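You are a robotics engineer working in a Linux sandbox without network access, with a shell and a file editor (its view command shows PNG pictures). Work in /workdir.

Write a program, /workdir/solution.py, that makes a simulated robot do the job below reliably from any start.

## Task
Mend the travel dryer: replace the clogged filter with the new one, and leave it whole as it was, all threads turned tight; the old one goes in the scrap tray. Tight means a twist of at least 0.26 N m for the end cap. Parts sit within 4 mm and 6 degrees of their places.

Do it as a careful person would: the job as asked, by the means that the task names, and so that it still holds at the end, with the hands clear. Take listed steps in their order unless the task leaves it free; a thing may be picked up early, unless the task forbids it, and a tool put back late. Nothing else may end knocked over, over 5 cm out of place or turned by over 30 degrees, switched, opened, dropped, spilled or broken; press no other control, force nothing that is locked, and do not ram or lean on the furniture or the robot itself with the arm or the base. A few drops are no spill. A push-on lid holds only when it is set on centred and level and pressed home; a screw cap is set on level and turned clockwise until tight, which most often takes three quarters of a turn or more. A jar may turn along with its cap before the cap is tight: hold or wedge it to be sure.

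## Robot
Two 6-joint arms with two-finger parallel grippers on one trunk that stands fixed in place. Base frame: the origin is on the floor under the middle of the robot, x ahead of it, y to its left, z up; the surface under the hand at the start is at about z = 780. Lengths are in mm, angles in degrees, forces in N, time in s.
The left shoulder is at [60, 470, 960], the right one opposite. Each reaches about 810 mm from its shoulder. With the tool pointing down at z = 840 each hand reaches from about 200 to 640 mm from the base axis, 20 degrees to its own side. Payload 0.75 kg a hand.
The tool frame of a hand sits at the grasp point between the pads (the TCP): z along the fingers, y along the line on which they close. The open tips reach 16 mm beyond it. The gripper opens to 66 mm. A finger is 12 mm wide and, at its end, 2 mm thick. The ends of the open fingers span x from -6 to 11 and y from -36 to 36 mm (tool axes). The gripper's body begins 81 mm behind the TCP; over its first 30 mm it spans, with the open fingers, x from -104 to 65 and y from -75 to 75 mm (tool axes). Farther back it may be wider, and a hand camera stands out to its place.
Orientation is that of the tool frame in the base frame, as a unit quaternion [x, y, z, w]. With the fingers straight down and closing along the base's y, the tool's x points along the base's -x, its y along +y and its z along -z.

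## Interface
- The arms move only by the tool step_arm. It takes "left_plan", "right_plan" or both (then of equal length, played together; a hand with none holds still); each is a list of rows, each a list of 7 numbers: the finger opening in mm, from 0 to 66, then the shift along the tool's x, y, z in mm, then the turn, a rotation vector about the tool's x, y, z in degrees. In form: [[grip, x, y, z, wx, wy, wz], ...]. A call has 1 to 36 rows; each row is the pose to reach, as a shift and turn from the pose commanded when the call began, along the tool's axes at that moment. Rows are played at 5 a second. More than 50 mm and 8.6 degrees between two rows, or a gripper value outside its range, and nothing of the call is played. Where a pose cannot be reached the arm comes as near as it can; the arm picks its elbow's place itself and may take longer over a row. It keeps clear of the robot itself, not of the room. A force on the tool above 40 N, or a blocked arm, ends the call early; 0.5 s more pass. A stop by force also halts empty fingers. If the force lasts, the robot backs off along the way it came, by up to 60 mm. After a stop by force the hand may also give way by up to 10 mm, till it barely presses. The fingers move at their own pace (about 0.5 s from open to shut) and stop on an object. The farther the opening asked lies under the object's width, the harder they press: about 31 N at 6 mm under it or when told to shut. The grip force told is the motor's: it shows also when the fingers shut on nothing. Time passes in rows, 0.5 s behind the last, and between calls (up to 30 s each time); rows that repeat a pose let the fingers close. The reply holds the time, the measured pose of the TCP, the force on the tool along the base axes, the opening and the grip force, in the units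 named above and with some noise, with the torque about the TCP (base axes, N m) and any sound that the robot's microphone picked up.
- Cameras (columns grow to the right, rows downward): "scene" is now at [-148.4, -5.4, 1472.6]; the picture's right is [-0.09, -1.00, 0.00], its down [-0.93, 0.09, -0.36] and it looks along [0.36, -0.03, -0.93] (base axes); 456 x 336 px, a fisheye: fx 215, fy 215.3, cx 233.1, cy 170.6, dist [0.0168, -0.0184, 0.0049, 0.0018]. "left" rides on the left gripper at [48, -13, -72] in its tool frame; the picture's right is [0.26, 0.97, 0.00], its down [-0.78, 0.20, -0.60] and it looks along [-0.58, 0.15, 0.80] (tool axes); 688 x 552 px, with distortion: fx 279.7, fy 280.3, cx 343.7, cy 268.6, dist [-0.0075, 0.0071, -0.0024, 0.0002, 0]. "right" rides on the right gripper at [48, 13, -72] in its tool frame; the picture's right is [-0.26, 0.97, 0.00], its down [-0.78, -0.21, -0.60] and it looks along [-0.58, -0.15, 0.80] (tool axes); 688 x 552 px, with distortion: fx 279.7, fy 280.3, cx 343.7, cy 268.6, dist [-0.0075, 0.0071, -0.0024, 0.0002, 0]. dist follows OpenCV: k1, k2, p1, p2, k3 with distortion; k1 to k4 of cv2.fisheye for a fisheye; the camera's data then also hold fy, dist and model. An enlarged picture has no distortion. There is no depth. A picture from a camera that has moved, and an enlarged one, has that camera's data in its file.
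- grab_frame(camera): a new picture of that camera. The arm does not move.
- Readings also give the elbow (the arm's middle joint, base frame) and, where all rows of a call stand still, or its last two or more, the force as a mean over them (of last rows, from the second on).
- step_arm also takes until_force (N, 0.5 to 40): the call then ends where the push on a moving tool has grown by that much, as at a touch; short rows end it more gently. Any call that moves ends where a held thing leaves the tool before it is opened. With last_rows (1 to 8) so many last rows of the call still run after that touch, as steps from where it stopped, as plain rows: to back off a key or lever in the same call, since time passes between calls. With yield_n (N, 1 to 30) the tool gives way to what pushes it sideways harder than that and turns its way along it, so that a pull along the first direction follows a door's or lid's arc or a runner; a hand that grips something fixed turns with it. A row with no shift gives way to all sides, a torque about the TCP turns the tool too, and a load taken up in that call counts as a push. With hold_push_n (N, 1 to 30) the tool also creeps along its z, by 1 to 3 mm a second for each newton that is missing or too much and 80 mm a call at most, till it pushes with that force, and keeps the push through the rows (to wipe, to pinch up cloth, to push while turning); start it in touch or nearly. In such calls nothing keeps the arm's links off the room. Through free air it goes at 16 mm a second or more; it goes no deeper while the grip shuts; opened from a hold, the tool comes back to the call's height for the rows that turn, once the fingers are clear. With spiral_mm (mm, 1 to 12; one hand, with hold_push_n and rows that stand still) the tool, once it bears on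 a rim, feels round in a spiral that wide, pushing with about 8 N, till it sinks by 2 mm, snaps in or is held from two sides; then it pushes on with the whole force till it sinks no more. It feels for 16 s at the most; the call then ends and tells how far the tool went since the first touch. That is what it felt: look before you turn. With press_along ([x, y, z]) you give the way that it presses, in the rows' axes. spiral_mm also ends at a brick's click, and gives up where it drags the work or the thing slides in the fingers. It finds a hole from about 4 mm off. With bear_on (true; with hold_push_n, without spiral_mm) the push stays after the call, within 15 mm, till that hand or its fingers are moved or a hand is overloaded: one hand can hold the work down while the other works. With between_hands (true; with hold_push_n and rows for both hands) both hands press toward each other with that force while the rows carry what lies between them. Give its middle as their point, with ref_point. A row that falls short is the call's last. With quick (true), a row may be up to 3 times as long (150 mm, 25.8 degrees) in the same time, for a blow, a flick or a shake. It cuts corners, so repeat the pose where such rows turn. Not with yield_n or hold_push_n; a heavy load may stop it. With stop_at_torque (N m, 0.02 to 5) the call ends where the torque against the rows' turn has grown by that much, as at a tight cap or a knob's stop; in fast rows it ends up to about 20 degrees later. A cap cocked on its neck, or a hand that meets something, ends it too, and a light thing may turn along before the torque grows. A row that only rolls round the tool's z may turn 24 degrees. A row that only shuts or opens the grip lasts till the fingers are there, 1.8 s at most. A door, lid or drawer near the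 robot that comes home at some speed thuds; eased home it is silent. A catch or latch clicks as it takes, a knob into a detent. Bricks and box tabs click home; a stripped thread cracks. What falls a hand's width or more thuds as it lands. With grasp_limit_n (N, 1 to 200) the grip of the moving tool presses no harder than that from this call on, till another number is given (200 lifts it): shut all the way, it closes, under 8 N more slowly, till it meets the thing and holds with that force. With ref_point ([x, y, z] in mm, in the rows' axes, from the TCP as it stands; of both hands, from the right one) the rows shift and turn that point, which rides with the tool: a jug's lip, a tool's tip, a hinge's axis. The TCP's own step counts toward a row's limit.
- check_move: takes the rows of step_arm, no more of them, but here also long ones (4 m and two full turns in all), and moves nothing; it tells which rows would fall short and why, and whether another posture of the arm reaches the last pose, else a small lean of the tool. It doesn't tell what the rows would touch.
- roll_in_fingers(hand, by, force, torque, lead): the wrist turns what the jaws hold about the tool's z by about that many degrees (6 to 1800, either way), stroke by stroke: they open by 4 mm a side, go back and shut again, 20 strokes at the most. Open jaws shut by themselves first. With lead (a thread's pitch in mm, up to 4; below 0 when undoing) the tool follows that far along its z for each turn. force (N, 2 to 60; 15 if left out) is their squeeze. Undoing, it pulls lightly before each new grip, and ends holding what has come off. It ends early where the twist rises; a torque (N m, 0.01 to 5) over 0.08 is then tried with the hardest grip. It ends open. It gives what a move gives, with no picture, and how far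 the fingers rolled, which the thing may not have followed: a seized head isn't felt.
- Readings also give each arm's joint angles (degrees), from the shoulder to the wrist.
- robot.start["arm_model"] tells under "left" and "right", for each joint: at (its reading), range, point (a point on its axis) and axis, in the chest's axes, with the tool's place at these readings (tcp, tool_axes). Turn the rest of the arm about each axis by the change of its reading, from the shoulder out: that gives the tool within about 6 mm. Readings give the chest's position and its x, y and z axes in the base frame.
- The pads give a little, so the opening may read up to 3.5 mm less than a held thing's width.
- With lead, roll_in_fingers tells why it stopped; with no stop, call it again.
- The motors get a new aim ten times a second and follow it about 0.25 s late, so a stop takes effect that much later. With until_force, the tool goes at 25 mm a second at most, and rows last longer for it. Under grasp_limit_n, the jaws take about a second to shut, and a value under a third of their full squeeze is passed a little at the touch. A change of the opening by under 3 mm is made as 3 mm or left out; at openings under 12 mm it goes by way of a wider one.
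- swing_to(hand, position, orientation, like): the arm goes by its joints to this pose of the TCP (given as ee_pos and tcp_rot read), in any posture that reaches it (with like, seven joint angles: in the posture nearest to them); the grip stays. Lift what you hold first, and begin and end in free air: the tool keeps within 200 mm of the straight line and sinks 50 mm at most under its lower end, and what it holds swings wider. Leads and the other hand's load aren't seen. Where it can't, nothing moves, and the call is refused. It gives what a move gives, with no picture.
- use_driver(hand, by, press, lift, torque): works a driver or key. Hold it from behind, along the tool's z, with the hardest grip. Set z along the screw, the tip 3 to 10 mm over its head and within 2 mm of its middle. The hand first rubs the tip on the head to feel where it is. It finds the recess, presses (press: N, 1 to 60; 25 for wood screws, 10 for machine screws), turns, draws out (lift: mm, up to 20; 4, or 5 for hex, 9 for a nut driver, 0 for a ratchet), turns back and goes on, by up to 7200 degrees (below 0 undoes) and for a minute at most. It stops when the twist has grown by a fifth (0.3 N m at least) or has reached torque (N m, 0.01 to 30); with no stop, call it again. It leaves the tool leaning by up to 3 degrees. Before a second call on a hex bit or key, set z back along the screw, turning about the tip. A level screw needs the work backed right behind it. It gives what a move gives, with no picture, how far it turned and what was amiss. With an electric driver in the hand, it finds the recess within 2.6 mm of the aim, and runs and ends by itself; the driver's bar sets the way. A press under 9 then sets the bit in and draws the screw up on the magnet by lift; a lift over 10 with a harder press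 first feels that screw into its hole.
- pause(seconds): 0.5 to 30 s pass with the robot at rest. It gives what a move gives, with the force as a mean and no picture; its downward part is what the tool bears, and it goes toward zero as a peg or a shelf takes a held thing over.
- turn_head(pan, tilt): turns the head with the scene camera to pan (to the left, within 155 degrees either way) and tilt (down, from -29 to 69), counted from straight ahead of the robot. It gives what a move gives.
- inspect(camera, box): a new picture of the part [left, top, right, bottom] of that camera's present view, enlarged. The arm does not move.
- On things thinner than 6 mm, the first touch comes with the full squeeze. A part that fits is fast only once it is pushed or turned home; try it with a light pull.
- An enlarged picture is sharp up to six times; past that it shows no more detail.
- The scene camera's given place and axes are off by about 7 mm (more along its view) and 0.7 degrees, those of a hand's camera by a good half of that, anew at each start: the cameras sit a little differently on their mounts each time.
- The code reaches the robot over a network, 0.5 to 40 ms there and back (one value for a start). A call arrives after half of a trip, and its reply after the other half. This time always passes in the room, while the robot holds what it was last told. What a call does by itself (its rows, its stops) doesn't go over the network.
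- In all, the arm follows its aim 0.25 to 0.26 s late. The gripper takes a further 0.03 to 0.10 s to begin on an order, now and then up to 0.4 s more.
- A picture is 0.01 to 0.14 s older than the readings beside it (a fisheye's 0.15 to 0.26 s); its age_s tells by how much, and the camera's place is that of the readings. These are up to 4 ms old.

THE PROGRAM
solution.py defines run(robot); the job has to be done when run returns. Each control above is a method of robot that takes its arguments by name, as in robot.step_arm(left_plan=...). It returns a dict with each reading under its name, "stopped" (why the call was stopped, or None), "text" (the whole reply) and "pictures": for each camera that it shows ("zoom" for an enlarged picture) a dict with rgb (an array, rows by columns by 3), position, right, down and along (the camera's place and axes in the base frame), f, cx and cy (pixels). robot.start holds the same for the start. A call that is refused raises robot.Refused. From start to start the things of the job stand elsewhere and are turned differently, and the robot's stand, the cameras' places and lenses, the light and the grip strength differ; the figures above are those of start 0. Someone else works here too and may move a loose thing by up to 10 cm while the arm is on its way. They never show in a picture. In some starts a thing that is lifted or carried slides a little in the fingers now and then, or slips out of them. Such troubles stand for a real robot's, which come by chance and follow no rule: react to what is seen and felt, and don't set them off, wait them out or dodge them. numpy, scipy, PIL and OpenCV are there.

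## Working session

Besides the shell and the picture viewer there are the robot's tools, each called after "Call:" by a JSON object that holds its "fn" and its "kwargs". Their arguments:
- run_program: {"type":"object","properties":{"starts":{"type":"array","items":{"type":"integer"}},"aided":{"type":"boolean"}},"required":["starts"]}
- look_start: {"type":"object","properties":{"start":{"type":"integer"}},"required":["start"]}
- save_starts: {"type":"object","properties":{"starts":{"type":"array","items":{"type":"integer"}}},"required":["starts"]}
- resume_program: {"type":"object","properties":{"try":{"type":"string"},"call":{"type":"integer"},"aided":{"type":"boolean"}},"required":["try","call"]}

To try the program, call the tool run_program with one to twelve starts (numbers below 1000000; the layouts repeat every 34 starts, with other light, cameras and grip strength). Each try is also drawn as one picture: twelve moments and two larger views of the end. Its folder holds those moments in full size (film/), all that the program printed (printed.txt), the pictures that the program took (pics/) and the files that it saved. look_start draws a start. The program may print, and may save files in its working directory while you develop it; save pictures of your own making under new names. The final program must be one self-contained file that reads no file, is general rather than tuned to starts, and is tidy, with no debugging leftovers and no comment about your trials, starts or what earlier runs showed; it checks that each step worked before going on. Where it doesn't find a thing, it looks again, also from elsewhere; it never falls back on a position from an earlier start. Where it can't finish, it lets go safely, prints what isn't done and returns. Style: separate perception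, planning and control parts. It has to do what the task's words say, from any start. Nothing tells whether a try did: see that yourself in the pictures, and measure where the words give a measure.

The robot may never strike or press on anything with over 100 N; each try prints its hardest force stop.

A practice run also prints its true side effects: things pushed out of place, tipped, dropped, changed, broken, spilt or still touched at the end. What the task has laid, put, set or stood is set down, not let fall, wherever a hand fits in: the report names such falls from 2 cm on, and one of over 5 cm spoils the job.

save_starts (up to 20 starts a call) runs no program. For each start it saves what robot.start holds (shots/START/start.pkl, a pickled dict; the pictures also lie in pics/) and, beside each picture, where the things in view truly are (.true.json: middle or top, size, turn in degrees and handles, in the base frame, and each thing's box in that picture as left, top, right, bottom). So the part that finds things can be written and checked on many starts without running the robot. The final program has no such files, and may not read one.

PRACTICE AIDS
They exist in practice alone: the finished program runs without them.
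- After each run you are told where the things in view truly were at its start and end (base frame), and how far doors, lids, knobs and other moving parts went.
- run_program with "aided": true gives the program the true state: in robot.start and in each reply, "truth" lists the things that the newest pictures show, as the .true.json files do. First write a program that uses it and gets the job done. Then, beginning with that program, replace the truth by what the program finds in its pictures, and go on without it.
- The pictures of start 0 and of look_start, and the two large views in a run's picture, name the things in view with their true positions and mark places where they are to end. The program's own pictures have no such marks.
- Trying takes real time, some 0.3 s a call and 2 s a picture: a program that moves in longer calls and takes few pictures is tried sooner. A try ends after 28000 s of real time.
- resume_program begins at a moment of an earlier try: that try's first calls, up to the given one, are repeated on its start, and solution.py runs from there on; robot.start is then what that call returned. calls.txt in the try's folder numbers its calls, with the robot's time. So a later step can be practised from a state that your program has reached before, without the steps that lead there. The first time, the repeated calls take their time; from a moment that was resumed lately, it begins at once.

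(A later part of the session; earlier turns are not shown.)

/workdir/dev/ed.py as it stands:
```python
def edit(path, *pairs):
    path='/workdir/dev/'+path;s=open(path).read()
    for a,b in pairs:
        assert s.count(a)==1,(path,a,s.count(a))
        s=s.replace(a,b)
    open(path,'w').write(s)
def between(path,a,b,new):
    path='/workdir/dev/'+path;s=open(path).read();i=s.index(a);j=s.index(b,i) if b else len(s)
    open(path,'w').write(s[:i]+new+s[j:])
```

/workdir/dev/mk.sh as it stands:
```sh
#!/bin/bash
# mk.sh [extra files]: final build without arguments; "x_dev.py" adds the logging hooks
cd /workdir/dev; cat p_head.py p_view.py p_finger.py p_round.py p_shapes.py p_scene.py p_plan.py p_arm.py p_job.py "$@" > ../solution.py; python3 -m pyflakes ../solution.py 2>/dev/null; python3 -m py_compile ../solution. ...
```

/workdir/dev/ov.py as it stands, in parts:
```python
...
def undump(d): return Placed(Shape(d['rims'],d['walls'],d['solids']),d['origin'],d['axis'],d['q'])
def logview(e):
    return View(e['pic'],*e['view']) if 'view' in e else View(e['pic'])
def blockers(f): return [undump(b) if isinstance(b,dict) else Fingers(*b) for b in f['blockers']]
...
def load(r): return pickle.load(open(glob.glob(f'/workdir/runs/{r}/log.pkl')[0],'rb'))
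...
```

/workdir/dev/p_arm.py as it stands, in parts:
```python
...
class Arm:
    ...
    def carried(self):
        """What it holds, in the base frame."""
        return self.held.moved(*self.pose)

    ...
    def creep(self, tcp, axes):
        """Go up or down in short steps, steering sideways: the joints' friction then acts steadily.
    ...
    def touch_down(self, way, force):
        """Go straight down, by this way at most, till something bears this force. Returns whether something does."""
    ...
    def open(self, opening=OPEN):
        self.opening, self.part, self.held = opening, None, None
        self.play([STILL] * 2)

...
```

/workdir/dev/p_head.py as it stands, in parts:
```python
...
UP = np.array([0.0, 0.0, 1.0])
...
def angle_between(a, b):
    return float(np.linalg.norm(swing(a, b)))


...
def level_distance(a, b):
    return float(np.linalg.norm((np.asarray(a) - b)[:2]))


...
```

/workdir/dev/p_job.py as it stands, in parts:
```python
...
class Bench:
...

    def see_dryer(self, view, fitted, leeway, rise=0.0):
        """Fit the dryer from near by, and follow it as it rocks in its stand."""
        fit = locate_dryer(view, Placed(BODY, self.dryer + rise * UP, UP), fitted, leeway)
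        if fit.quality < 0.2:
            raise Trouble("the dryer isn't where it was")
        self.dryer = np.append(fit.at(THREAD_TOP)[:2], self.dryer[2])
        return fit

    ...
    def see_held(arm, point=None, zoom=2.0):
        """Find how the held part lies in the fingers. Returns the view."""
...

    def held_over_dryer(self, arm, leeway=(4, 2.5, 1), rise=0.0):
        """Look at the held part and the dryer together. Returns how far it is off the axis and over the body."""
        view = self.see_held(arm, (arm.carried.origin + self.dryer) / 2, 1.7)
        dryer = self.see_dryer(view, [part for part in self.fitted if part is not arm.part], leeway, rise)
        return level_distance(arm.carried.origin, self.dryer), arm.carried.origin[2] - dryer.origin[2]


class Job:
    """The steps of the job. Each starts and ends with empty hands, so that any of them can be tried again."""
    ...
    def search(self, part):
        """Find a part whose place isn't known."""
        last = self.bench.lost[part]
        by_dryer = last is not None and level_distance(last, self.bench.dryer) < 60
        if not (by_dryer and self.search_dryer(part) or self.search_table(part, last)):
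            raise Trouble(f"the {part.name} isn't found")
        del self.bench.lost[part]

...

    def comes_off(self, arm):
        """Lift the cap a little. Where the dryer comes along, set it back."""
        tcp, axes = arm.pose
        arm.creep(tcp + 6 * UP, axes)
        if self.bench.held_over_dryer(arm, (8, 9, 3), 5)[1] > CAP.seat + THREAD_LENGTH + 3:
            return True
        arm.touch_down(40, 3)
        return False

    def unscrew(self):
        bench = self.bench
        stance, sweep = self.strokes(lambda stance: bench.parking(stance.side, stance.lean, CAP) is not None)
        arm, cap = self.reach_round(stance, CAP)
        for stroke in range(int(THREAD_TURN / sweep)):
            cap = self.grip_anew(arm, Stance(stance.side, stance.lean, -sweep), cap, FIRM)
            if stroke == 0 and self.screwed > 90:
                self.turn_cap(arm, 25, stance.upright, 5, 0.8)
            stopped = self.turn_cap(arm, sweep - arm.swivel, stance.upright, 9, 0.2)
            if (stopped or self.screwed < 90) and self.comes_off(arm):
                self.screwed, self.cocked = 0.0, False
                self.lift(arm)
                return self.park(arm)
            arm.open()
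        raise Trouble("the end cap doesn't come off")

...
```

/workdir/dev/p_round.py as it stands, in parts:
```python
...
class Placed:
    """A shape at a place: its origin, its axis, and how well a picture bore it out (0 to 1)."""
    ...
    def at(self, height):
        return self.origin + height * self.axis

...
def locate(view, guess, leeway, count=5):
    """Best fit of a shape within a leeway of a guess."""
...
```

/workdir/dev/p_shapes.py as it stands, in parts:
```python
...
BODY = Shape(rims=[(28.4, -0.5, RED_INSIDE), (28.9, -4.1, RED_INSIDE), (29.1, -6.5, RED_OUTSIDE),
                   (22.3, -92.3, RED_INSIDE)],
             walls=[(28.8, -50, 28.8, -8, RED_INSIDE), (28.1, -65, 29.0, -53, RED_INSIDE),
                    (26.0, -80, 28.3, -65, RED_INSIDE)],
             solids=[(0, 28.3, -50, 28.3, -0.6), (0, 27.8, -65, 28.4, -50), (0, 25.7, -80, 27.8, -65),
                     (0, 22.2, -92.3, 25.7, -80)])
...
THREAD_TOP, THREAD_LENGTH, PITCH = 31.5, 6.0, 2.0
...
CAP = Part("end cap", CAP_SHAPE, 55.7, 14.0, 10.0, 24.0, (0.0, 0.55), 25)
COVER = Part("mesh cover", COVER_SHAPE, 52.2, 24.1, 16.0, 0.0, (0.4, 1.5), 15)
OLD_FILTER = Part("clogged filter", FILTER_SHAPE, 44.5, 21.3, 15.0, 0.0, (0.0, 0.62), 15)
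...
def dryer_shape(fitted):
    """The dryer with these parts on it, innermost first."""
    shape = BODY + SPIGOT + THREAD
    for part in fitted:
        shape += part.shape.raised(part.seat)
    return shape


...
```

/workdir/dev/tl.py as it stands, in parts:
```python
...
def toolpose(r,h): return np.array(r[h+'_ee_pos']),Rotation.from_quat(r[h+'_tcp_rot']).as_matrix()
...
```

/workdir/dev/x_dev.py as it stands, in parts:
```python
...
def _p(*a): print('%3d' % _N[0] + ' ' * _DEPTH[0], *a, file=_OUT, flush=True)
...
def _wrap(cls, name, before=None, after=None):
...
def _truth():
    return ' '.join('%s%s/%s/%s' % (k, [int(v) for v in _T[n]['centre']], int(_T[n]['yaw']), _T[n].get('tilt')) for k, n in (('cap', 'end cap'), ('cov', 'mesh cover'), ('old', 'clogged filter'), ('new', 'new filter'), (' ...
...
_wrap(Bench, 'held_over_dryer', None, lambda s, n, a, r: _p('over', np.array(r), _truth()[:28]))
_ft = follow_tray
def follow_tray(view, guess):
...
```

```bash
cd /workdir; python3 dev/sum.py '039_*' | cut -c1-150 | grep -v RAISED; sed -n '12,88p' runs/039_start142/dev.txt | sed 's/ cov\[.*//; s/; the commanded.*//' | cut -c1-165
```

```text
039_start137 l12/60 l12/60 on: (0.8,-0.1) (0.9,-0.6) (0.,29.6) Mz 0.4 F9@ 45 q: sear0.85 size0.68 on0.61 drye0.57 cap0.67 held0.64 part0.70 off? T tt 
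039_start138 l0/155 l0/155 on: (0.9,-0.1) (0.9,-0.4) (0.1,29.6) Mz 0.63 F7@ 45 q: sear0.77 size0.57 on0.62 drye0.38 cap0.63 held0.55 part0.65 off? T t
039_start139 r20/55 r16/60 on: (0.6,0.3) (1.3,-0.5) (0.1,30.) Mz 0.6 F10@378 q: sear0.83 size0.49 on0.59 drye0.45 cap0.73 held0.62 part0.68 off? FT tt
039_start141 l0/155 l0/155 on: (0.8,-0.2) (0.5,-0.5) (0.3,30.5) Mz 0.46 F7@326 q: sear0.83 size0.69 on0.67 drye0.45 cap0.66 held0.69 part0.70 off? T t
039_start142 l0/155 l0/155 l0/155 l0/155 l0/155 l0/155 on: (1.1,-0.) (1.2,-0.6) (0.6,30.3) Mz 0.52 F10@129 q: sear0.81 size0.46 on0.65 drye0.31 cap0.6
039_start144 l0/155 l0/155 on: (0.5,-0.2) (0.7,-0.4) (0.2,29.3) Mz 0.51 F10@ 48 q: sear0.80 size0.57 on0.65 drye0.47 cap0.66 held0.63 part0.66 off? T 
039_start145 l0/155 l0/155 on: (0.5,-0.2) (1.1,-0.5) (0.1,29.6) Mz 0.45 F10@302 q: sear0.91 size0.63 on0.67 drye0.45 cap0.69 held0.68 part0.71 off? T 
039_start146 l16/60 l12/60 on: (0.5,0.3) (0.5,-0.2) (0.2,29.4) Mz 0.45 F10@326 q: sear0.80 size0.62 on0.58 drye0.49 cap0.63 held0.59 part0.54 off? T t
039_start148 l0/155 l0/155 on: (0.3,-0.2) (1.2,-0.6) (0.,29.8) Mz 0.48 F8@ 41 q: sear0.79 size0.56 on0.64 drye0.42 cap0.65 held0.66 part0.67 off? T tt
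039_start150 l12/60 l0/155 on: (0.9,-0.1) (0.9,-0.6) (0.1,29.5) Mz 0.59 F10@383 q: sear0.84 size0.52 on0.64 drye0.51 cap0.64 held0.60 part0.66 off? FT
 15  > strokes
 15  < strokes (Stance(side='left', lean=0, swivel=0.0), 155) 
 19  #7 sizeup_dryer q0.64 [435.9 160.6 920.8] d [15.4  2.3  0.8] tilt [-0.1 -0.2] tool [-55.2  13.1 106. ] [-0.4  0.5]
 19  tilt [-0.   0.2  0. ]
 22  #8 sizeup_dryer q0.61 [435.4 161.3 920.6] d [-0.2  0.5  0.6] tilt [0.  0.2] tool [-44.9   0.  106.3] [0.1 0.7]
 22  tilt [0.  0.1 0. ]
 22  #8 see_on q0.73 [435.3 161.4 944.9] d [-0.1  0.1 24.3] tilt [0.4 0.2] tool [-44.7  -0.1  82.1] [-0.1  1. ]
 27  creep True err [ 1.4  0.1 -1.8] 0.4 l t47 [437.1 161.3 985.9] F [2.8, -2.2, 1.6] M [0.09, 0.09, -0.02] w 66.1 0.1 sw0
 28  #9 see_dryer q0.59 [437.2 163.2 920.5] d [ 1.6  2.  -0.3] tilt [-0.1 -0.1] tool [ 0.8  1.5 65.4] [ 0.1 -0.4]
 28  #9 see_on q0.75 [437.  163.3 944.8] d [-0.3  0.1 24.3] tilt [0.1 0.5] tool [ 1.1  1.4 41.1] [0.3 0.1]
 34  creep True err [-0.4 -0.4 -0.4] 0.3 l t53 [436.7 162.9 963.4] F [3.1, -2.9, 2.0] M [0.06, 0.09, 0.01] w 66.1 0.1 sw-0
 35  spin -154.8 l t55 [437.4 162.9 962.6] F [1.0, -1.2, 0.4] M [0.09, 0.08, 0.02] w 66.1 0.0 sw-155 
 36  #10 see_cap q0.67 [438.4 162.9 944.6] d [ 1.4 -0.4 -0.2] tilt [ 0.1 -0.3] tool [ 0.9 -0.3 18. ] [0.2 0.2]
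 37  grip 40.0 l t57 [437.9 163.  962.5] F [1.1, -1.9, 4.5] M [0.18, 0.11, 0.04] w 55.7 31.8 sw-155 cap[438,164,952]/-107/0
 38   spin 25.0 l t58 [437.6 163.1 962.6] F [2.1, -1.2, 4.5] M [0.28, 0.21, -0.05] w 55.7 32.3 sw-130 
 38  screwed 1055 slant 0.2
 39   spin 285.2 l t66 [437.1 163.1 964.4] F [-3.1, 1.8, -0.1] M [-0.27, 0.04, -0.05] w 55.7 32.4 sw155 
 39  screwed 770 slant 0.2
 41  spin -309.9 l t71 [438.  163.7 964.1] F [1.2, -0.6, 1.0] M [-0.05, 0.05, 0.0] w 65.5 0.0 sw-155 
 42  #11 see_cap q0.75 [438.1 162.9 946.3] d [-0.3  0.   1.8] tilt [ 0.1 -0.2] tool [ 0.2  0.7 17.8] [ 0.2 -0.1]
 43  grip 40.0 l t72 [437.9 164.  964.1] F [2.5, -1.9, 4.3] M [0.36, 0.15, 0.03] w 56.0 32.4 sw-155 cap[438,165,953]/-158/0
 44   spin 309.7 l t80 [437.5 163.4 965.7] F [3.7, -4.5, 4.8] M [0.18, 0.11, -0.05] w 56.0 32.0 sw154 
 44  screwed 461 slant 0.3
 46  spin -309.9 l t85 [438.4 165.2 966.9] F [-0.1, 0.8, 0.7] M [-0.08, -0.03, -0.01] w 65.8 0.1 sw-155 
 47  #12 see_cap q0.72 [437.4 163.2 948. ] d [-0.7  0.3  1.7] tilt [ 0.  -0.3] tool [-0.5  2.2 18.9] [-0.   0.1]
 48  grip 40.0 l t86 [438.3 164.9 966.8] F [1.5, -2.1, 4.4] M [0.28, 0.09, 0.03] w 55.7 31.6 sw-155 cap[437,166,955]/151/1
 49   spin 309.9 l t94 [437.6 162.8 968.5] F [0.1, -0.4, 1.8] M [-0.09, -0.2, -0.04] w 55.7 32.2 sw154 
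 49  screwed 152 slant 0.5
 51  spin -309.6 l t99 [437.  163.8 968. ] F [0.9, -2.0, 0.7] M [0.07, 0.09, 0.01] w 65.5 0.0 sw-154 
 52  #13 see_cap q0.71 [438.  162.7 949.8] d [ 0.6 -0.5  1.8] tilt [-0.1 -0.3] tool [ 1.2  0.8 18.2] [0.  0.1]
 53  grip 40.0 l t101 [436.6 163.8 967.9] F [1.5, -1.8, 2.7] M [0.23, 0.12, 0.02] w 55.4 32.0 sw-155 cap[437,164,957]/100/0
 54   spin 309.7 l t108 [438.1 163.7 968.9] F [-1.5, 0.3, 0.4] M [-0.17, -0.13, 0.02] w 55.4 32.1 sw155 
 54  screwed -157 slant 0.2
 54  > comes_off left
 57   creep True err [0.6 1.5 0.2] 0.4 l t111 [438.7 165.2 975.1] F [-2.0, 2.0, -1.8] M [-0.05, -0.06, 0.01] w 55.4 32.0 sw155
 58    #14 see_held q0.75 [439.2 164.3 957. ] d [-0.1  0.5 -0. ] tilt [-0.1 -0.1] tool [ 1.1 -0.1 18.1] [0.1 0.3]
 58    #14 see_dryer q0.37 [438.4 161.7 924.3] d [ 1.2 -1.6 -1.4] tilt [ 0.3 -0.1] tool [ 3.2  1.7 50.8] [ 0.3 -0.1]
 58   over [ 2.9 32.6] cap[439,166,964]/49/0
 59    ! stopped in row 6 (left hand): the force on the tool changed by as much as was asked
 60    ! stopped in row 2 (left hand): the force on the tool changed by as much as was asked
 60   touch_down 40.0 3.0 l t115 [440.  164.4 970.4] F [-1.1, 0.4, -0.5] M [-0.05, -0.09, 0.02] w 55.4 32.4 sw155 
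 60  < comes_off False 
 62  spin -309.7 l t120 [439.2 165.3 971.1] F [-0.6, 1.5, -0.1] M [0.03, 0.06, 0.02] w 66.1 0.1 sw-155 
 63  #15 see_cap q0.65 [441.  164.  951.5] d [3.  1.3 1.8] tilt [0.  3.4] tool [ 2.1  0.9 19.6] [-0.7 -3.4]
 71  creep True err [-0.2  0.2 -0.6] 0.2 l t127 [441.4 164.2 969.9] F [1.1, -1.2, 2.1] M [0.1, 0.04, -0.01] w 66.1 0.0 sw-155
 72  grip 40.0 l t128 [441.6 164.2 969.6] F [1.4, -1.3, 6.9] M [0.0, 0.12, -0.02] w 56.0 32.4 sw-155 cap[441,165,959]/50/4
 73    ! stopped in row 4 (left hand): the torque grew by the amount asked
 73   spin 310.2 l t130 [439.4 162.7 968. ] F [0.7, 0.1, -1.0] M [0.14, 0.03, 0.06] w 55.7 31.3 sw-144 
 73  screwed -168 slant 0.4
 73  > comes_off left
 77   creep True err [-0.7 -0.1  3. ] 0.4 l t133 [438.7 162.6 977. ] F [-5.5, 3.8, -5.6] M [0.01, -0.07, 0.03] w 55.7 31.9 sw-144
 78    #16 see_held q0.69 [436.9 162.8 959.9] d [-1.   0.1  1. ] tilt [ 0.1 -0.8] tool [-1.6 -0.  17.1] [0.  1.4]
 78    #16 see_dryer q0.52 [437.5 162.9 929.7] d [-0.9  1.4  3.9] tilt [ 0.1 -0.9] tool [-0.7 -0.1 47.4] [-0.   1.5]
 78   over [ 0.1 30.2] cap[437,163,967]/58/1
 79    ! stopped in row 8 (left hand): the force on the tool changed by as much as was asked
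 80    ! stopped in row 2 (left hand): the force on the tool changed by as much as was asked
 80   touch_down 40.0 3.0 l t137 [441.3 162.3 967.7] F [0.2, -0.7, 3.5] M [0.14, -0.01, -0.02] w 55.7 31.1 sw-144 
 80  < comes_off False 
 82  spin -10.6 l t139 [441.3 162.3 967.6] F [2.1, -1.6, 0.8] M [0.08, 0.03, 0.02] w 65.8 0.0 sw-155 
 83  #17 see_cap q0.69 [439.2 162.6 950.8] d [-1.9 -1.3 -0.7] tilt [-0.1 -0.3] tool [-2.1  0.2 16.8] [0.1 0.4]
 84  grip 40.0 l t140 [440.9 162.1 967.6] F [-1.0, 0.6, 0.2] M [0.02, -0.21, 0.0] w 55.4 31.5 sw-155 cap[438,163,958]/58/0
 85    ! stopped in row 3 (left hand): the torque grew by the amount asked
 85   spin 309.8 l t142 [441.  162.9 967.6] F [0.6, -0.9, 0.7] M [0.16, 0.12, 0.04] w 55.1 32.2 sw-147 
 85  screwed -177 slant 0.4
 85  > comes_off left
 88   creep True err [0.  0.4 0.9] 0.4 l t144 [441.  163.3 974.5] F [-2.8, 2.4, -4.3] M [0.03, -0.07, 0.0] w 55.1 31.2 sw-147
 89    #18 see_held q0.70 [436.  163.9 957.7] d [-3.1  0.4 -0. ] tilt [-0.1 -1.3] tool [-4.9 -0.  16.9] [-0.3  1.8]
 89    #18 see_dryer q0.56 [436.8 163.9 927.8] d [-0.3  1.1  2.1] tilt [-0.1 -1.4] tool [-3.9  0.  46.7] [-0.2  1.9]
 89   over [ 0.  29.9] cap[435,164,965]/59/1
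 90    ! stopped in row 7 (left hand): the force on the tool changed by as much as was asked
 91    ! stopped in row 3 (left hand): the force on the tool changed by as much as was asked
 91   touch_down 40.0 3.0 l t148 [442.7 162.6 967.3] F [-0.5, 0.5, -0.6] M [-0.06, -0.21, -0.02] w 55.1 31.5 sw-147 
 91  < comes_off False 
 92  RAISED unscrew Trouble("the end cap doesn't come off") cap[439,163,958]/59/0
 92 > survey
 94  spin 147.1 l t153 [ 442.2  161.2 1074.7] F [4.2, -2.8, 3.1] M [0.0, 0.08, 0.02] w 66.1 0.0 sw-0 
101 < survey  cap[439,163,958]/59/0
```

```bash
cd /workdir && python3 dev/ov.py 039_start142 0.62 3 14 15 16; awk 'NR>88' runs/039_start142/dev.txt | sed 's/ cov\[.*//; s/; the commanded.*//' | awk '/> park/{exit} 1' | grep -E "over|screwed|grip|RAISED|creep.*sw(-1|1)" | cut -c1-150 | tail -32; grep -h -B1 -E "< comes_off" runs/03[02489]_*/dev.txt | grep over | awk '{print $4,$5}' | tr -d '[]' | tr '\n' ';' | sed 's/cap[^;]*//g'
```

```text
332  grip 40.0 l t440 [438.  163.4 970.6] F [1.6, -1.3, 0.0] M [0.11, -0.04, 0.04] w 55.4 32.4 sw-155 cap[439,164,958]/-92/0
333  screwed -1159 slant 0.3
335   creep True err [ 0.  -0.1 -0.2] 0.3 l t443 [437.4 162.5 976.5] F [-3.5, 3.2, -1.6] M [-0.07, -0.1, 0.03] w 55.7 32.4 sw-148
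336   over [ 3.  30.6] cap[437,164,964]/-89/1
344  creep True err [-0.1  0.   0.3] 0.1 l t450 [438.3 161.8 969.9] F [0.4, -0.4, 1.1] M [0.09, 0.11, -0.02] w 65.8 0.1 sw-155
345  grip 40.0 l t452 [438.4 162.  969.8] F [0.5, -0.1, 3.8] M [0.01, 0.0, 0.04] w 55.4 31.9 sw-155 cap[438,163,958]/-90/0
346  screwed -1163 slant 0.2
349   creep True err [-0.7  0.2 -0.5] 0.5 l t455 [438.1 162.3 975.2] F [-2.4, 2.3, -2.3] M [-0.07, -0.04, -0.02] w 55.4 32.6 sw-152
350   over [ 3.1 28.1] cap[436,164,963]/-91/1
356  grip 40.0 l t463 [438.9 162.5 969.9] F [-2.4, 1.7, -0.5] M [0.01, -0.06, -0.02] w 55.4 32.2 sw-155 cap[438,163,958]/-89/0
357  screwed -1473 slant 0.2
360   creep True err [ 0.6 -0.3  0.5] 0.3 l t473 [438.3 161.  977.5] F [-4.2, 3.2, -1.6] M [-0.06, -0.1, 0.01] w 55.4 32.1 sw155
361   over [ 2.4 27.7] cap[438,163,966]/-140/1
367  grip 40.0 l t483 [440.5 161.5 971. ] F [1.8, -0.6, 3.9] M [0.0, 0.15, -0.01] w 55.4 32.4 sw-155 cap[438,163,958]/-139/0
368  screwed -1782 slant 0.1
371   creep True err [ 0.4 -0.1  1.4] 0.2 l t494 [437.8 160.4 980.4] F [-4.7, 3.6, -2.8] M [-0.1, -0.04, 0.01] w 55.4 31.8 sw155
372   over [ 2.9 31. ] cap[437,164,967]/170/1
382  creep True err [0.6 0.7 0.2] 0.2 l t507 [439.2 162.5 969.9] F [4.9, -4.2, 1.0] M [0.04, 0.06, 0.02] w 66.1 0.0 sw-155
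383  grip 40.0 l t509 [439.7 163.3 969.8] F [2.5, -1.9, -0.4] M [0.14, -0.13, -0.01] w 56.0 31.3 sw-155 cap[439,164,958]/166/0
384  screwed -1790 slant 0.4
387   creep True err [-0.1 -0.1  1.5] 0.4 l t512 [439.3 163.1 977.4] F [-3.4, 3.6, -1.3] M [-0.09, -0.09, 0.01] w 55.4 30.2 sw-148
388   over [ 2.8 31.1] cap[436,164,965]/168/1
394  grip 40.0 l t520 [438.8 163.5 970.6] F [1.1, -0.3, 1.7] M [0.24, 0.07, 0.01] w 56.0 32.1 sw-155 cap[439,164,958]/167/1
395  screwed -1795 slant 0.3
399   creep True err [-0.4  0.3  1.6] 0.6 l t524 [438.3 163.3 978.2] F [-1.2, 1.6, -1.7] M [-0.06, -0.08, 0.0] w 55.4 30.0 sw-150
400   over [ 4.  32.2] cap[436,164,965]/166/1
402  RAISED unscrew Trouble("the end cap doesn't come off") cap[438,162,958]/166/0
427  grip 40.0 l t563 [438.1 163.4 970. ] F [3.3, -1.7, 0.3] M [0.06, 0.07, 0.0] w 56.0 32.4 sw-155 cap[438,164,958]/166/1
428  screwed -2104 slant 0.2
431   creep True err [-0.8  0.7 -0.1] 0.4 l t574 [438.2 164.1 981.3] F [-2.7, 2.2, -2.4] M [-0.09, -0.07, -0.01] w 56.0 32.0 sw155
432   over [ 2.6 33.9] cap[438,165,969]/115/1
433   creep True err [0.3 0.  0. ] 0.1 l t575 [438.5 164.1 983.9] F [-1.8, 1.5, -1.9] M [-0.06, -0.07, -0.02] w 56.0 31.4 sw155
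0.6 36.4;2.3 36.9;2.6 37.3;1.1 34.9;0.2 35.;0.3 37.;1.8 37.4;0.6 36.4;1. 41.5;1.8 35.2;3.9 37.8;0.8 40.4;1. 35.1;1.9 35.1;1.1 37.3;2.5 35.9;0.7 38.9;0.8 35.3;3.2 33.3;2.3 37.3;2.2 33.9;0.9 35.3;1.1 34.3;1.4 34.1;2.6 33.9;1. 37.3;1. 35.5;1.4 34.3;0.7 34.2;1.6 33.9;
```

View /tmp/v.png

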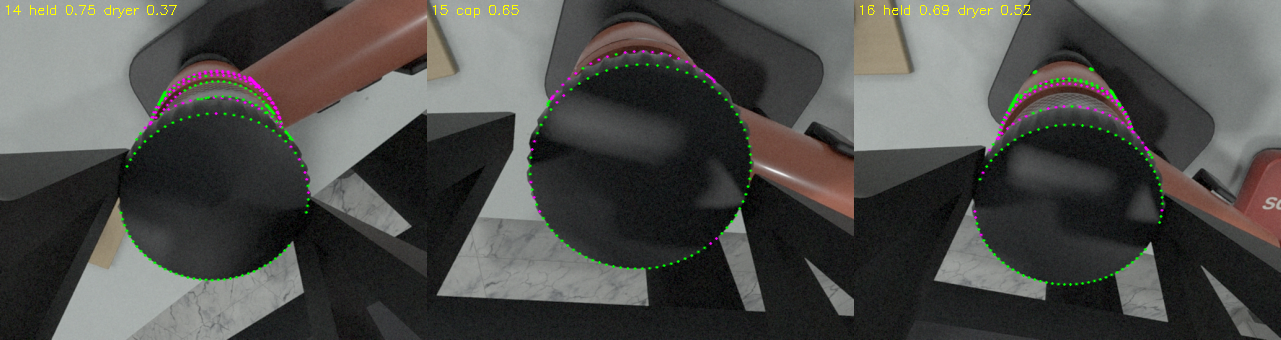

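```bash
cd /workdir; cat > dev/t24.py <<'EOF'
exec(open('/workdir/dev/ov.py').read().split("if __name__")[0])
import re,os
if not os.path.exists('/tmp/lifts.pkl') or len(sys.argv)>1:
    C=[]
    for d in sorted(sum((glob.glob(f'/workdir/runs/{a}') for a in sys.argv[1:]),[])):
        T=open(d+'/dev.txt').read().split('\n');L=None
        for k,l in enumerate(T):
            if '> comes_off' in l:
                m=next(re.search(r'#(\d+) see_held',x) for x in T[k:] if 'see_held' in x);L=L or pickle.load(open(d+'/log.pkl','rb'))
                C.append((d.split('/')[-1],int(m[1]),L[int(m[1])],[x for x in T[:k] if 'screwed' in x][-1].split()[2]))
    pickle.dump(C,open('/tmp/lifts.pkl','wb'))
C=pickle.load(open('/tmp/lifts.pkl','rb'));S=dryer_shape([OLD_FILTER,COVER])
for n,i,e,scr in C:
    v=logview(e);f=e['fits'][-1];v.blockers=blockers(f);cap=undump(e['fits'][0]['fit']);g=undump(f['guess']);T=e['truth']
    stay=locate(v,Placed(S,g.origin-5*UP,UP),(6,2,2));along=locate(v,Placed(S,cap.at(-30),cap.axis),(1,1.5,2))
    h=T['end cap']['centre'][2]-T['mesh cover']['centre'][2]+4
    print(n,i,scr,'true %.0f dry z %.0f'%(h,T['mesh cover']['centre'][2]-932),'old %.1f'%(cap.origin[2]-f['fit']['origin'][2]),'stay %.2f along %.2f'%(stay.quality,along.quality),'lean %.0f'%angle_between(toolpose(e['read'],e['cam'])[1][:,2],-UP),'WRONG' if (h>32)!=(stay.quality>along.quality) else '')
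EOF
python3 dev/t24.py '03[02489]_*' | sed 's/_start/ /'
```

```text
030 1 14 -157 true 39 dry z 0 old 36.4 stay 0.43 along 0.29 lean 3 
030 13 13 -157 true 39 dry z 0 old 36.9 stay 0.43 along 0.30 lean 0 
030 24 18 -5 true 39 dry z 0 old 37.3 stay 0.36 along 0.17 lean 10 
030 3 19 80 true 30 dry z 6 old 29.1 stay 0.26 along 0.43 lean 22 
030 3 21 -30 true 35 dry z 0 old 34.9 stay 0.47 along 0.23 lean 22 
032 25 13 -158 true 37 dry z 0 old 35.0 stay 0.40 along 0.32 lean 4 
032 26 14 -156 true 38 dry z 0 old 37.0 stay 0.44 along 0.35 lean 4 
032 27 13 -158 true 39 dry z 0 old 37.4 stay 0.36 along 0.22 lean 4 
032 28 14 -158 true 38 dry z 0 old 36.4 stay 0.39 along 0.31 lean 4 
034 25 14 -157 true 44 dry z 0 old 41.5 stay 0.37 along 0.15 lean 3 
034 29 13 -158 true 36 dry z 0 old 35.2 stay 0.55 along 0.26 lean 2 
034 30 13 -158 true 37 dry z 0 old 37.8 stay 0.41 along 0.19 lean 2 
034 31 14 -158 true 42 dry z 0 old 40.4 stay 0.50 along 0.21 lean 4 
034 32 13 -158 true 36 dry z 0 old 35.1 stay 0.48 along 0.33 lean 1 
034 33 14 -158 true 38 dry z 0 old 35.1 stay 0.40 along 0.30 lean 2 
038 102 14 -158 true 39 dry z 0 old 37.3 stay 0.41 along 0.21 lean 3 
038 113 13 -158 true 38 dry z 0 old 35.9 stay 0.44 along 0.20 lean 2 
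038 122 14 -157 true 41 dry z 0 old 38.9 stay 0.47 along 0.30 lean 2 
038 123 14 -158 true 37 dry z 0 old 35.3 stay 0.51 along 0.35 lean 4 
038 124 13 -159 true 35 dry z 0 old 33.3 stay 0.40 along 0.23 lean 0 
038 127 19 4 true 30 dry z 6 old 29.6 stay 0.31 along 0.51 lean 19 
038 127 21 -117 true 38 dry z 0 old 37.3 stay 0.48 along 0.27 lean 19 
039 137 19 -2 true 35 dry z 0 old 33.9 stay 0.48 along 0.18 lean 15 
039 138 14 -157 true 39 dry z 0 old 35.3 stay 0.37 along 0.27 lean 2 
039 139 19 87 true 30 dry z 8 old 29.7 stay 0.26 along 0.47 lean 22 
039 139 21 -25 true 35 dry z 0 old 34.3 stay 0.38 along 0.23 lean 22 
039 141 14 -157 true 36 dry z 0 old 34.1 stay 0.45 along 0.27 lean 3 
039 142 14 -157 true 36 dry z 0 old 32.6 stay 0.36 along 0.20 lean 0 
039 142 16 -168 true 30 dry z 9 old 30.2 stay 0.39 along 0.50 lean 1 
039 142 18 -177 true 30 dry z 7 old 29.9 stay 0.40 along 0.52 lean 1 
039 142 26 -184 true 30 dry z 7 old 27.7 stay 0.47 along 0.48 lean 0 
039 142 28 -190 true 38 dry z 0 old 30.7 stay 0.40 along 0.23 lean 1 
039 142 30 -193 true 36 dry z 0 old 27.5 stay 0.43 along 0.39 lean 1 
039 142 32 -197 true 38 dry z 0 old 30.2 stay 0.40 along 0.33 lean 1 
039 142 34 -507 true 38 dry z 0 old 29.3 stay 0.33 along 0.30 lean 0 
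039 142 36 -817 true 38 dry z 0 old 28.0 stay 0.36 along 0.26 lean 1 
039 142 44 -822 true 29 dry z 7 old 27.1 stay 0.45 along 0.45 lean 1 
039 142 46 -828 true 38 dry z 0 old 24.0 stay 0.35 along 0.34 lean 0 
039 142 48 -832 true 30 dry z 6 old 25.8 stay 0.40 along 0.53 lean 1 
039 142 50 -1142 true 38 dry z 0 old 29.5 stay 0.34 along 0.25 lean 1 
039 142 52 -1147 true 29 dry z 6 old 25.8 stay 0.45 along 0.51 lean 1 
039 142 54 -1153 true 30 dry z 6 old 27.5 stay 0.47 along 0.52 lean 1 
039 142 62 -1159 true 36 dry z 0 old 30.6 stay 0.37 along 0.33 lean 1 
039 142 64 -1163 true 35 dry z 0 old 28.1 stay 0.38 along 0.27 lean 1 
039 142 66 -1473 true 38 dry z 0 old 27.7 stay 0.29 along 0.30 lean 1 WRONG
039 142 68 -1782 true 39 dry z 0 old 31.0 stay 0.37 along 0.20 lean 0 
039 142 70 -1790 true 37 dry z 0 old 31.1 stay 0.37 along 0.31 lean 1 
039 142 72 -1795 true 37 dry z 0 old 32.2 stay 0.38 along 0.13 lean 1 
039 142 80 -2104 true 41 dry z 0 old 33.9 stay 0.35 along 0.32 lean 1 
039 144 14 -159 true 40 dry z 0 old 37.3 stay 0.46 along 0.29 lean 2 
039 145 14 -157 true 37 dry z 0 old 35.5 stay 0.47 along 0.26 lean 2 
039 146 18 -3 true 35 dry z 0 old 34.3 stay 0.43 along 0.24 lean 17 
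039 148 14 -158 true 36 dry z 0 old 34.2 stay 0.41 along 0.33 lean 3 
039 150 19 -7 true 29 dry z 6 old 28.7 stay 0.34 along 0.46 lean 12 
039 150 21 -127 true 35 dry z 0 old 33.9 stay 0.45 along 0.21 lean 12 
```

```bash
cd /workdir && cat > /tmp/e.py <<'EOF'
exec(open('/workdir/dev/ed.py').read())
edit('p_job.py',
('''    def see_dryer(self, view, fitted, leeway, rise=0.0):''','''    def see_dryer(self, view, fitted, leeway):'''),
('Placed(BODY, self.dryer + rise * UP, UP), fitted, leeway)','Placed(BODY, self.dryer, UP), fitted, leeway)'),
('''    def held_over_dryer(self, arm, leeway=(4, 2.5, 1), rise=0.0):''','''    def held_over_dryer(self, arm):'''),
('''if part is not arm.part], leeway, rise)
        return level_distance(arm.carried.origin, self.dryer), arm.carried.origin[2] - dryer.origin[2]
''','''if part is not arm.part], (4, 2.5, 1))
        return level_distance(arm.carried.origin, self.dryer), arm.carried.origin[2] - dryer.origin[2]

    def dryer_stays(self, arm):
        """By how much better the picture shows the dryer in its stand than hanging from the lifted cap."""
        view = self.see_held(arm, (arm.carried.origin + self.dryer) / 2, 1.7)
        shape, cap = dryer_shape(self.fitted[:-1]), arm.carried
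        standing = locate(view, Placed(shape, self.dryer, UP), (6, 2, 2))
        hanging = locate(view, Placed(shape, cap.at(-CAP.seat - THREAD_LENGTH / 2), cap.axis), (1, 3.5, 2))
        return standing.quality - hanging.quality
'''),
('''            stopped = self.turn_cap(arm, sweep - arm.swivel, stance.upright, 9, 0.2)
            if (stopped or self.screwed < 90) and self.comes_off(arm):
''','''            angle = sweep - arm.swivel
            if abs(self.screwed - angle) < 30:
                # A cap that is let go of at the very end of its thread may tip off it.
                angle = max(self.screwed - 30, 0) if self.screwed > 40 else angle
            stopped = self.turn_cap(arm, angle, stance.upright, 9, 0.2)
            if (stopped or self.screwed < 0) and self.comes_off(arm):
'''))
edit('p_job.py',('''            if abs(self.screwed - angle) < 30:
''','''            if self.screwed > 40 and abs(self.screwed - angle) < 30:
'''),('angle = max(self.screwed - 30, 0) if self.screwed > 40 else angle','angle = self.screwed - 30'))
between('p_job.py','    def comes_off(','    def unscrew','''    def comes_off(self, arm):
        """Lift the cap by little, till it is plain whether the dryer comes along. If it does, set it back."""
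        tcp, axes = arm.pose
        for rise in (6, 10, 14):
            arm.creep(tcp + rise * UP, axes)
            evidence = self.bench.dryer_stays(arm)
            if evidence > 0.06:
                return True
            if evidence < -0.1:
                break
        arm.touch_down(40, 3)
        return False

''')
s=open('/workdir/dev/t24.py').read().replace('cap.at(-30),cap.axis),(1,1.5,2))','cap.at(-27),cap.axis),(1,3.5,2))')
s=s[:s.index("    print(n,i,scr")]+"    print('%s%.2f'%('F' if h>32 else 'E',stay.quality-along.quality),end=' ' if '142' not in n else '* ')\n"
open('/workdir/dev/t24.py','w').write(s)
EOF
python3 /tmp/e.py; python3 dev/t24.py; cat > dev/y14.py <<'EOF'
_wrap(Bench, 'dryer_stays', None, lambda s, n, a, r: _p('stays %.2f' % r, _truth()))
def comes_off(self, arm):
    tcp, axes = arm.pose
    for rise in (6, 10, 14, 18):
        arm.creep(tcp + rise * UP, axes); self.bench.dryer_stays(arm)
    arm.touch_down(40, 3); self.bench.dryer_stays(arm)
_tc = Job.turn_cap
def turn_cap(self, arm, angle, *a):
    r = _tc(self, arm, angle, *a)
    if self.screwed < 1070 and 'a' not in _T or self.screwed < 300 and 'b' not in _T:
        _T['a'] = 1
        if self.screwed < 300: _T['b'] = 1
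        comes_off(self, arm)
    return r
Job.turn_cap = turn_cap
def park(self, arm): raise SystemError('enough')
Job.park = park
EOF
python3 - <<'EOF'
s=open('/workdir/dev/x_dev.py').read()
s=s.replace("_ft = follow_tray","_wrap(Bench, 'dryer_stays', None, lambda s, n, a, r: _p('stays %.2f' % r, _truth()))\n_ft = follow_tray")
open('/workdir/dev/x_dev.py','w').write(s)
s=open('/workdir/dev/y14.py').read().split('\n',1)[1];open('/workdir/dev/y14.py','w').write(s)
EOF
dev/mk.sh x_dev.py y14.py
```

```text
F0.16 F0.11 F0.18 E-0.18 F0.24 F0.11 F0.12 F0.15 F0.10 F0.21 F0.28 F0.24 F0.22 F0.17 F0.09 F0.22 F0.23 F0.17 F0.20 F0.14 E-0.21 F0.22 F0.31 F0.09 E-0.22 F0.15 F0.17 F0.12* E-0.08* E-0.11* E-0.04* F0.18* F0.08* F0.05* F0.04* F0.15* E0.02* F0.02* E-0.10* F0.12* E-0.02* E-0.05* F0.06* F0.08* F0.03* F0.14* F0.07* F0.27* F0.07* F0.19 F0.20 F0.20 F0.12 E-0.15 F0.24 
```

Call:
{"fn": "run_program", "kwargs": {"starts": [142,146], "aided": true}}

```text
start 142: the program ran to its end; ended at 149 s after 107 calls; force stops 0; side effects: td cap is still touched; picture: runs/040_start142/film.png
truly, at the start (base frame, mm): dryer stand middle [426.0, 126.0, 838.0], turned -107.0 degrees; cordless travel dryer middle [420.0, 106.0, 872.0], turned -107.0 degrees; new filter middle [450.0, 342.0, 799.0], turned -74.0 degrees; mesh cover middle [438.0, 164.0, 932.0], turned -107.0 degrees; end cap middle [438.0, 164.0, 952.0], turned -107.0 degrees; scrap tray top [398.0, -93.0, 784.0], turned -77.0 degrees; scrap tray middle [398.0, -93.0, 793.0], turned -77.0 degrees; filter board middle [450.0, 342.0, 784.0], turned -74.0 degrees
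truly, at the end (base frame, mm): dryer stand middle [426.0, 125.0, 838.0], turned -107.0 degrees; cordless travel dryer middle [421.0, 106.0, 872.0], turned -107.0 degrees; new filter middle [450.0, 342.0, 799.0], turned -74.0 degrees; mesh cover middle [438.0, 162.0, 932.0], turned -110.0 degrees; end cap middle [439.0, 163.0, 1005.0], turned 47.0 degrees; scrap tray top [398.0, -93.0, 784.0], turned -77.0 degrees; filter board middle [450.0, 342.0, 784.0], turned -74.0 degrees; tail comb middle [345.0, -470.0, 759.0], turned -82.0 degrees; scrap tray middle [398.0, -93.0, 793.0], turned -77.0 degrees; dryer leaflet middle [773.0, 114.0, 913.0], turned -81.0 degrees; hairbrush middle [674.0, 440.0, 796.0], turned 1.0 degrees
truly, parts that move: sideboard top drawer slides from 0 (shut) to 400 (open) mm: 0 at the start, 0 to 0 on the way, 0 at the end
 **k)
             ~~^^^^^^^^^^^^^^^
  File "solution.py", line 1624, in unscrew
    return self.park(arm)
           ~~~~~~~~~^^^^^
  File "solution.py", line 1834, in park
    def park(self, arm): raise SystemError('enough')
                         ^^^^^^^^^^^^^^^^^^^^^^^^^^^
SystemError: enough

start 146: the program ran to its end; ended at 210 s after 139 calls; force stops 0; side effects: td cap is still touched; picture: runs/040_start146/film.png
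truly, at the start (base frame, mm): dryer stand middle [422.0, -11.0, 838.0], turned -73.0 degrees; cordless travel dryer middle [428.0, -31.0, 872.0], turned -73.0 degrees; new filter middle [407.0, 188.0, 799.0], turned -125.0 degrees; mesh cover middle [410.0, 27.0, 932.0], turned -73.0 degrees; end cap middle [410.0, 27.0, 952.0], turned -73.0 degrees; scrap tray top [394.0, -233.0, 784.0], turned -109.0 degrees; scrap tray middle [394.0, -233.0, 793.0], turned -109.0 degrees; filter board middle [407.0, 188.0, 784.0], turned -125.0 degrees
truly, at the end (base frame, mm): dryer stand middle [422.0, -11.0, 838.0], turned -73.0 degrees; cordless travel dryer middle [428.0, -32.0, 872.0], turned -73.0 degrees; new filter middle [407.0, 188.0, 799.0], turned -125.0 degrees; mesh cover middle [411.0, 24.0, 932.0], turned -73.0 degrees; end cap middle [413.0, 26.0, 1000.0], turned 24.0 degrees; clogged filter middle [410.0, 25.0, 931.0], turned -72.0 degrees; scrap tray top [394.0, -233.0, 784.0], turned -109.0 degrees; filter board middle [407.0, 188.0, 784.0], turned -125.0 degrees; scrap tray middle [394.0, -233.0, 793.0], turned -109.0 degrees; dryer leaflet middle [718.0, -90.0, 913.0], turned -93.0 degrees; tail comb middle [345.0, -620.0, 759.0], turned -82.0 degrees
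truly, parts that move: sideboard top drawer slides from 0 (shut) to 400 (open) mm: 0 at the start, 0 to 0 on the way, 0 at the end
 **k)
             ~~^^^^^^^^^^^^^^^
  File "solution.py", line 1624, in unscrew
    return self.park(arm)
           ~~~~~~~~~^^^^^
  File "solution.py", line 1834, in park
    def park(self, arm): raise SystemError('enough')
                         ^^^^^^^^^^^^^^^^^^^^^^^^^^^
SystemError: enough
```

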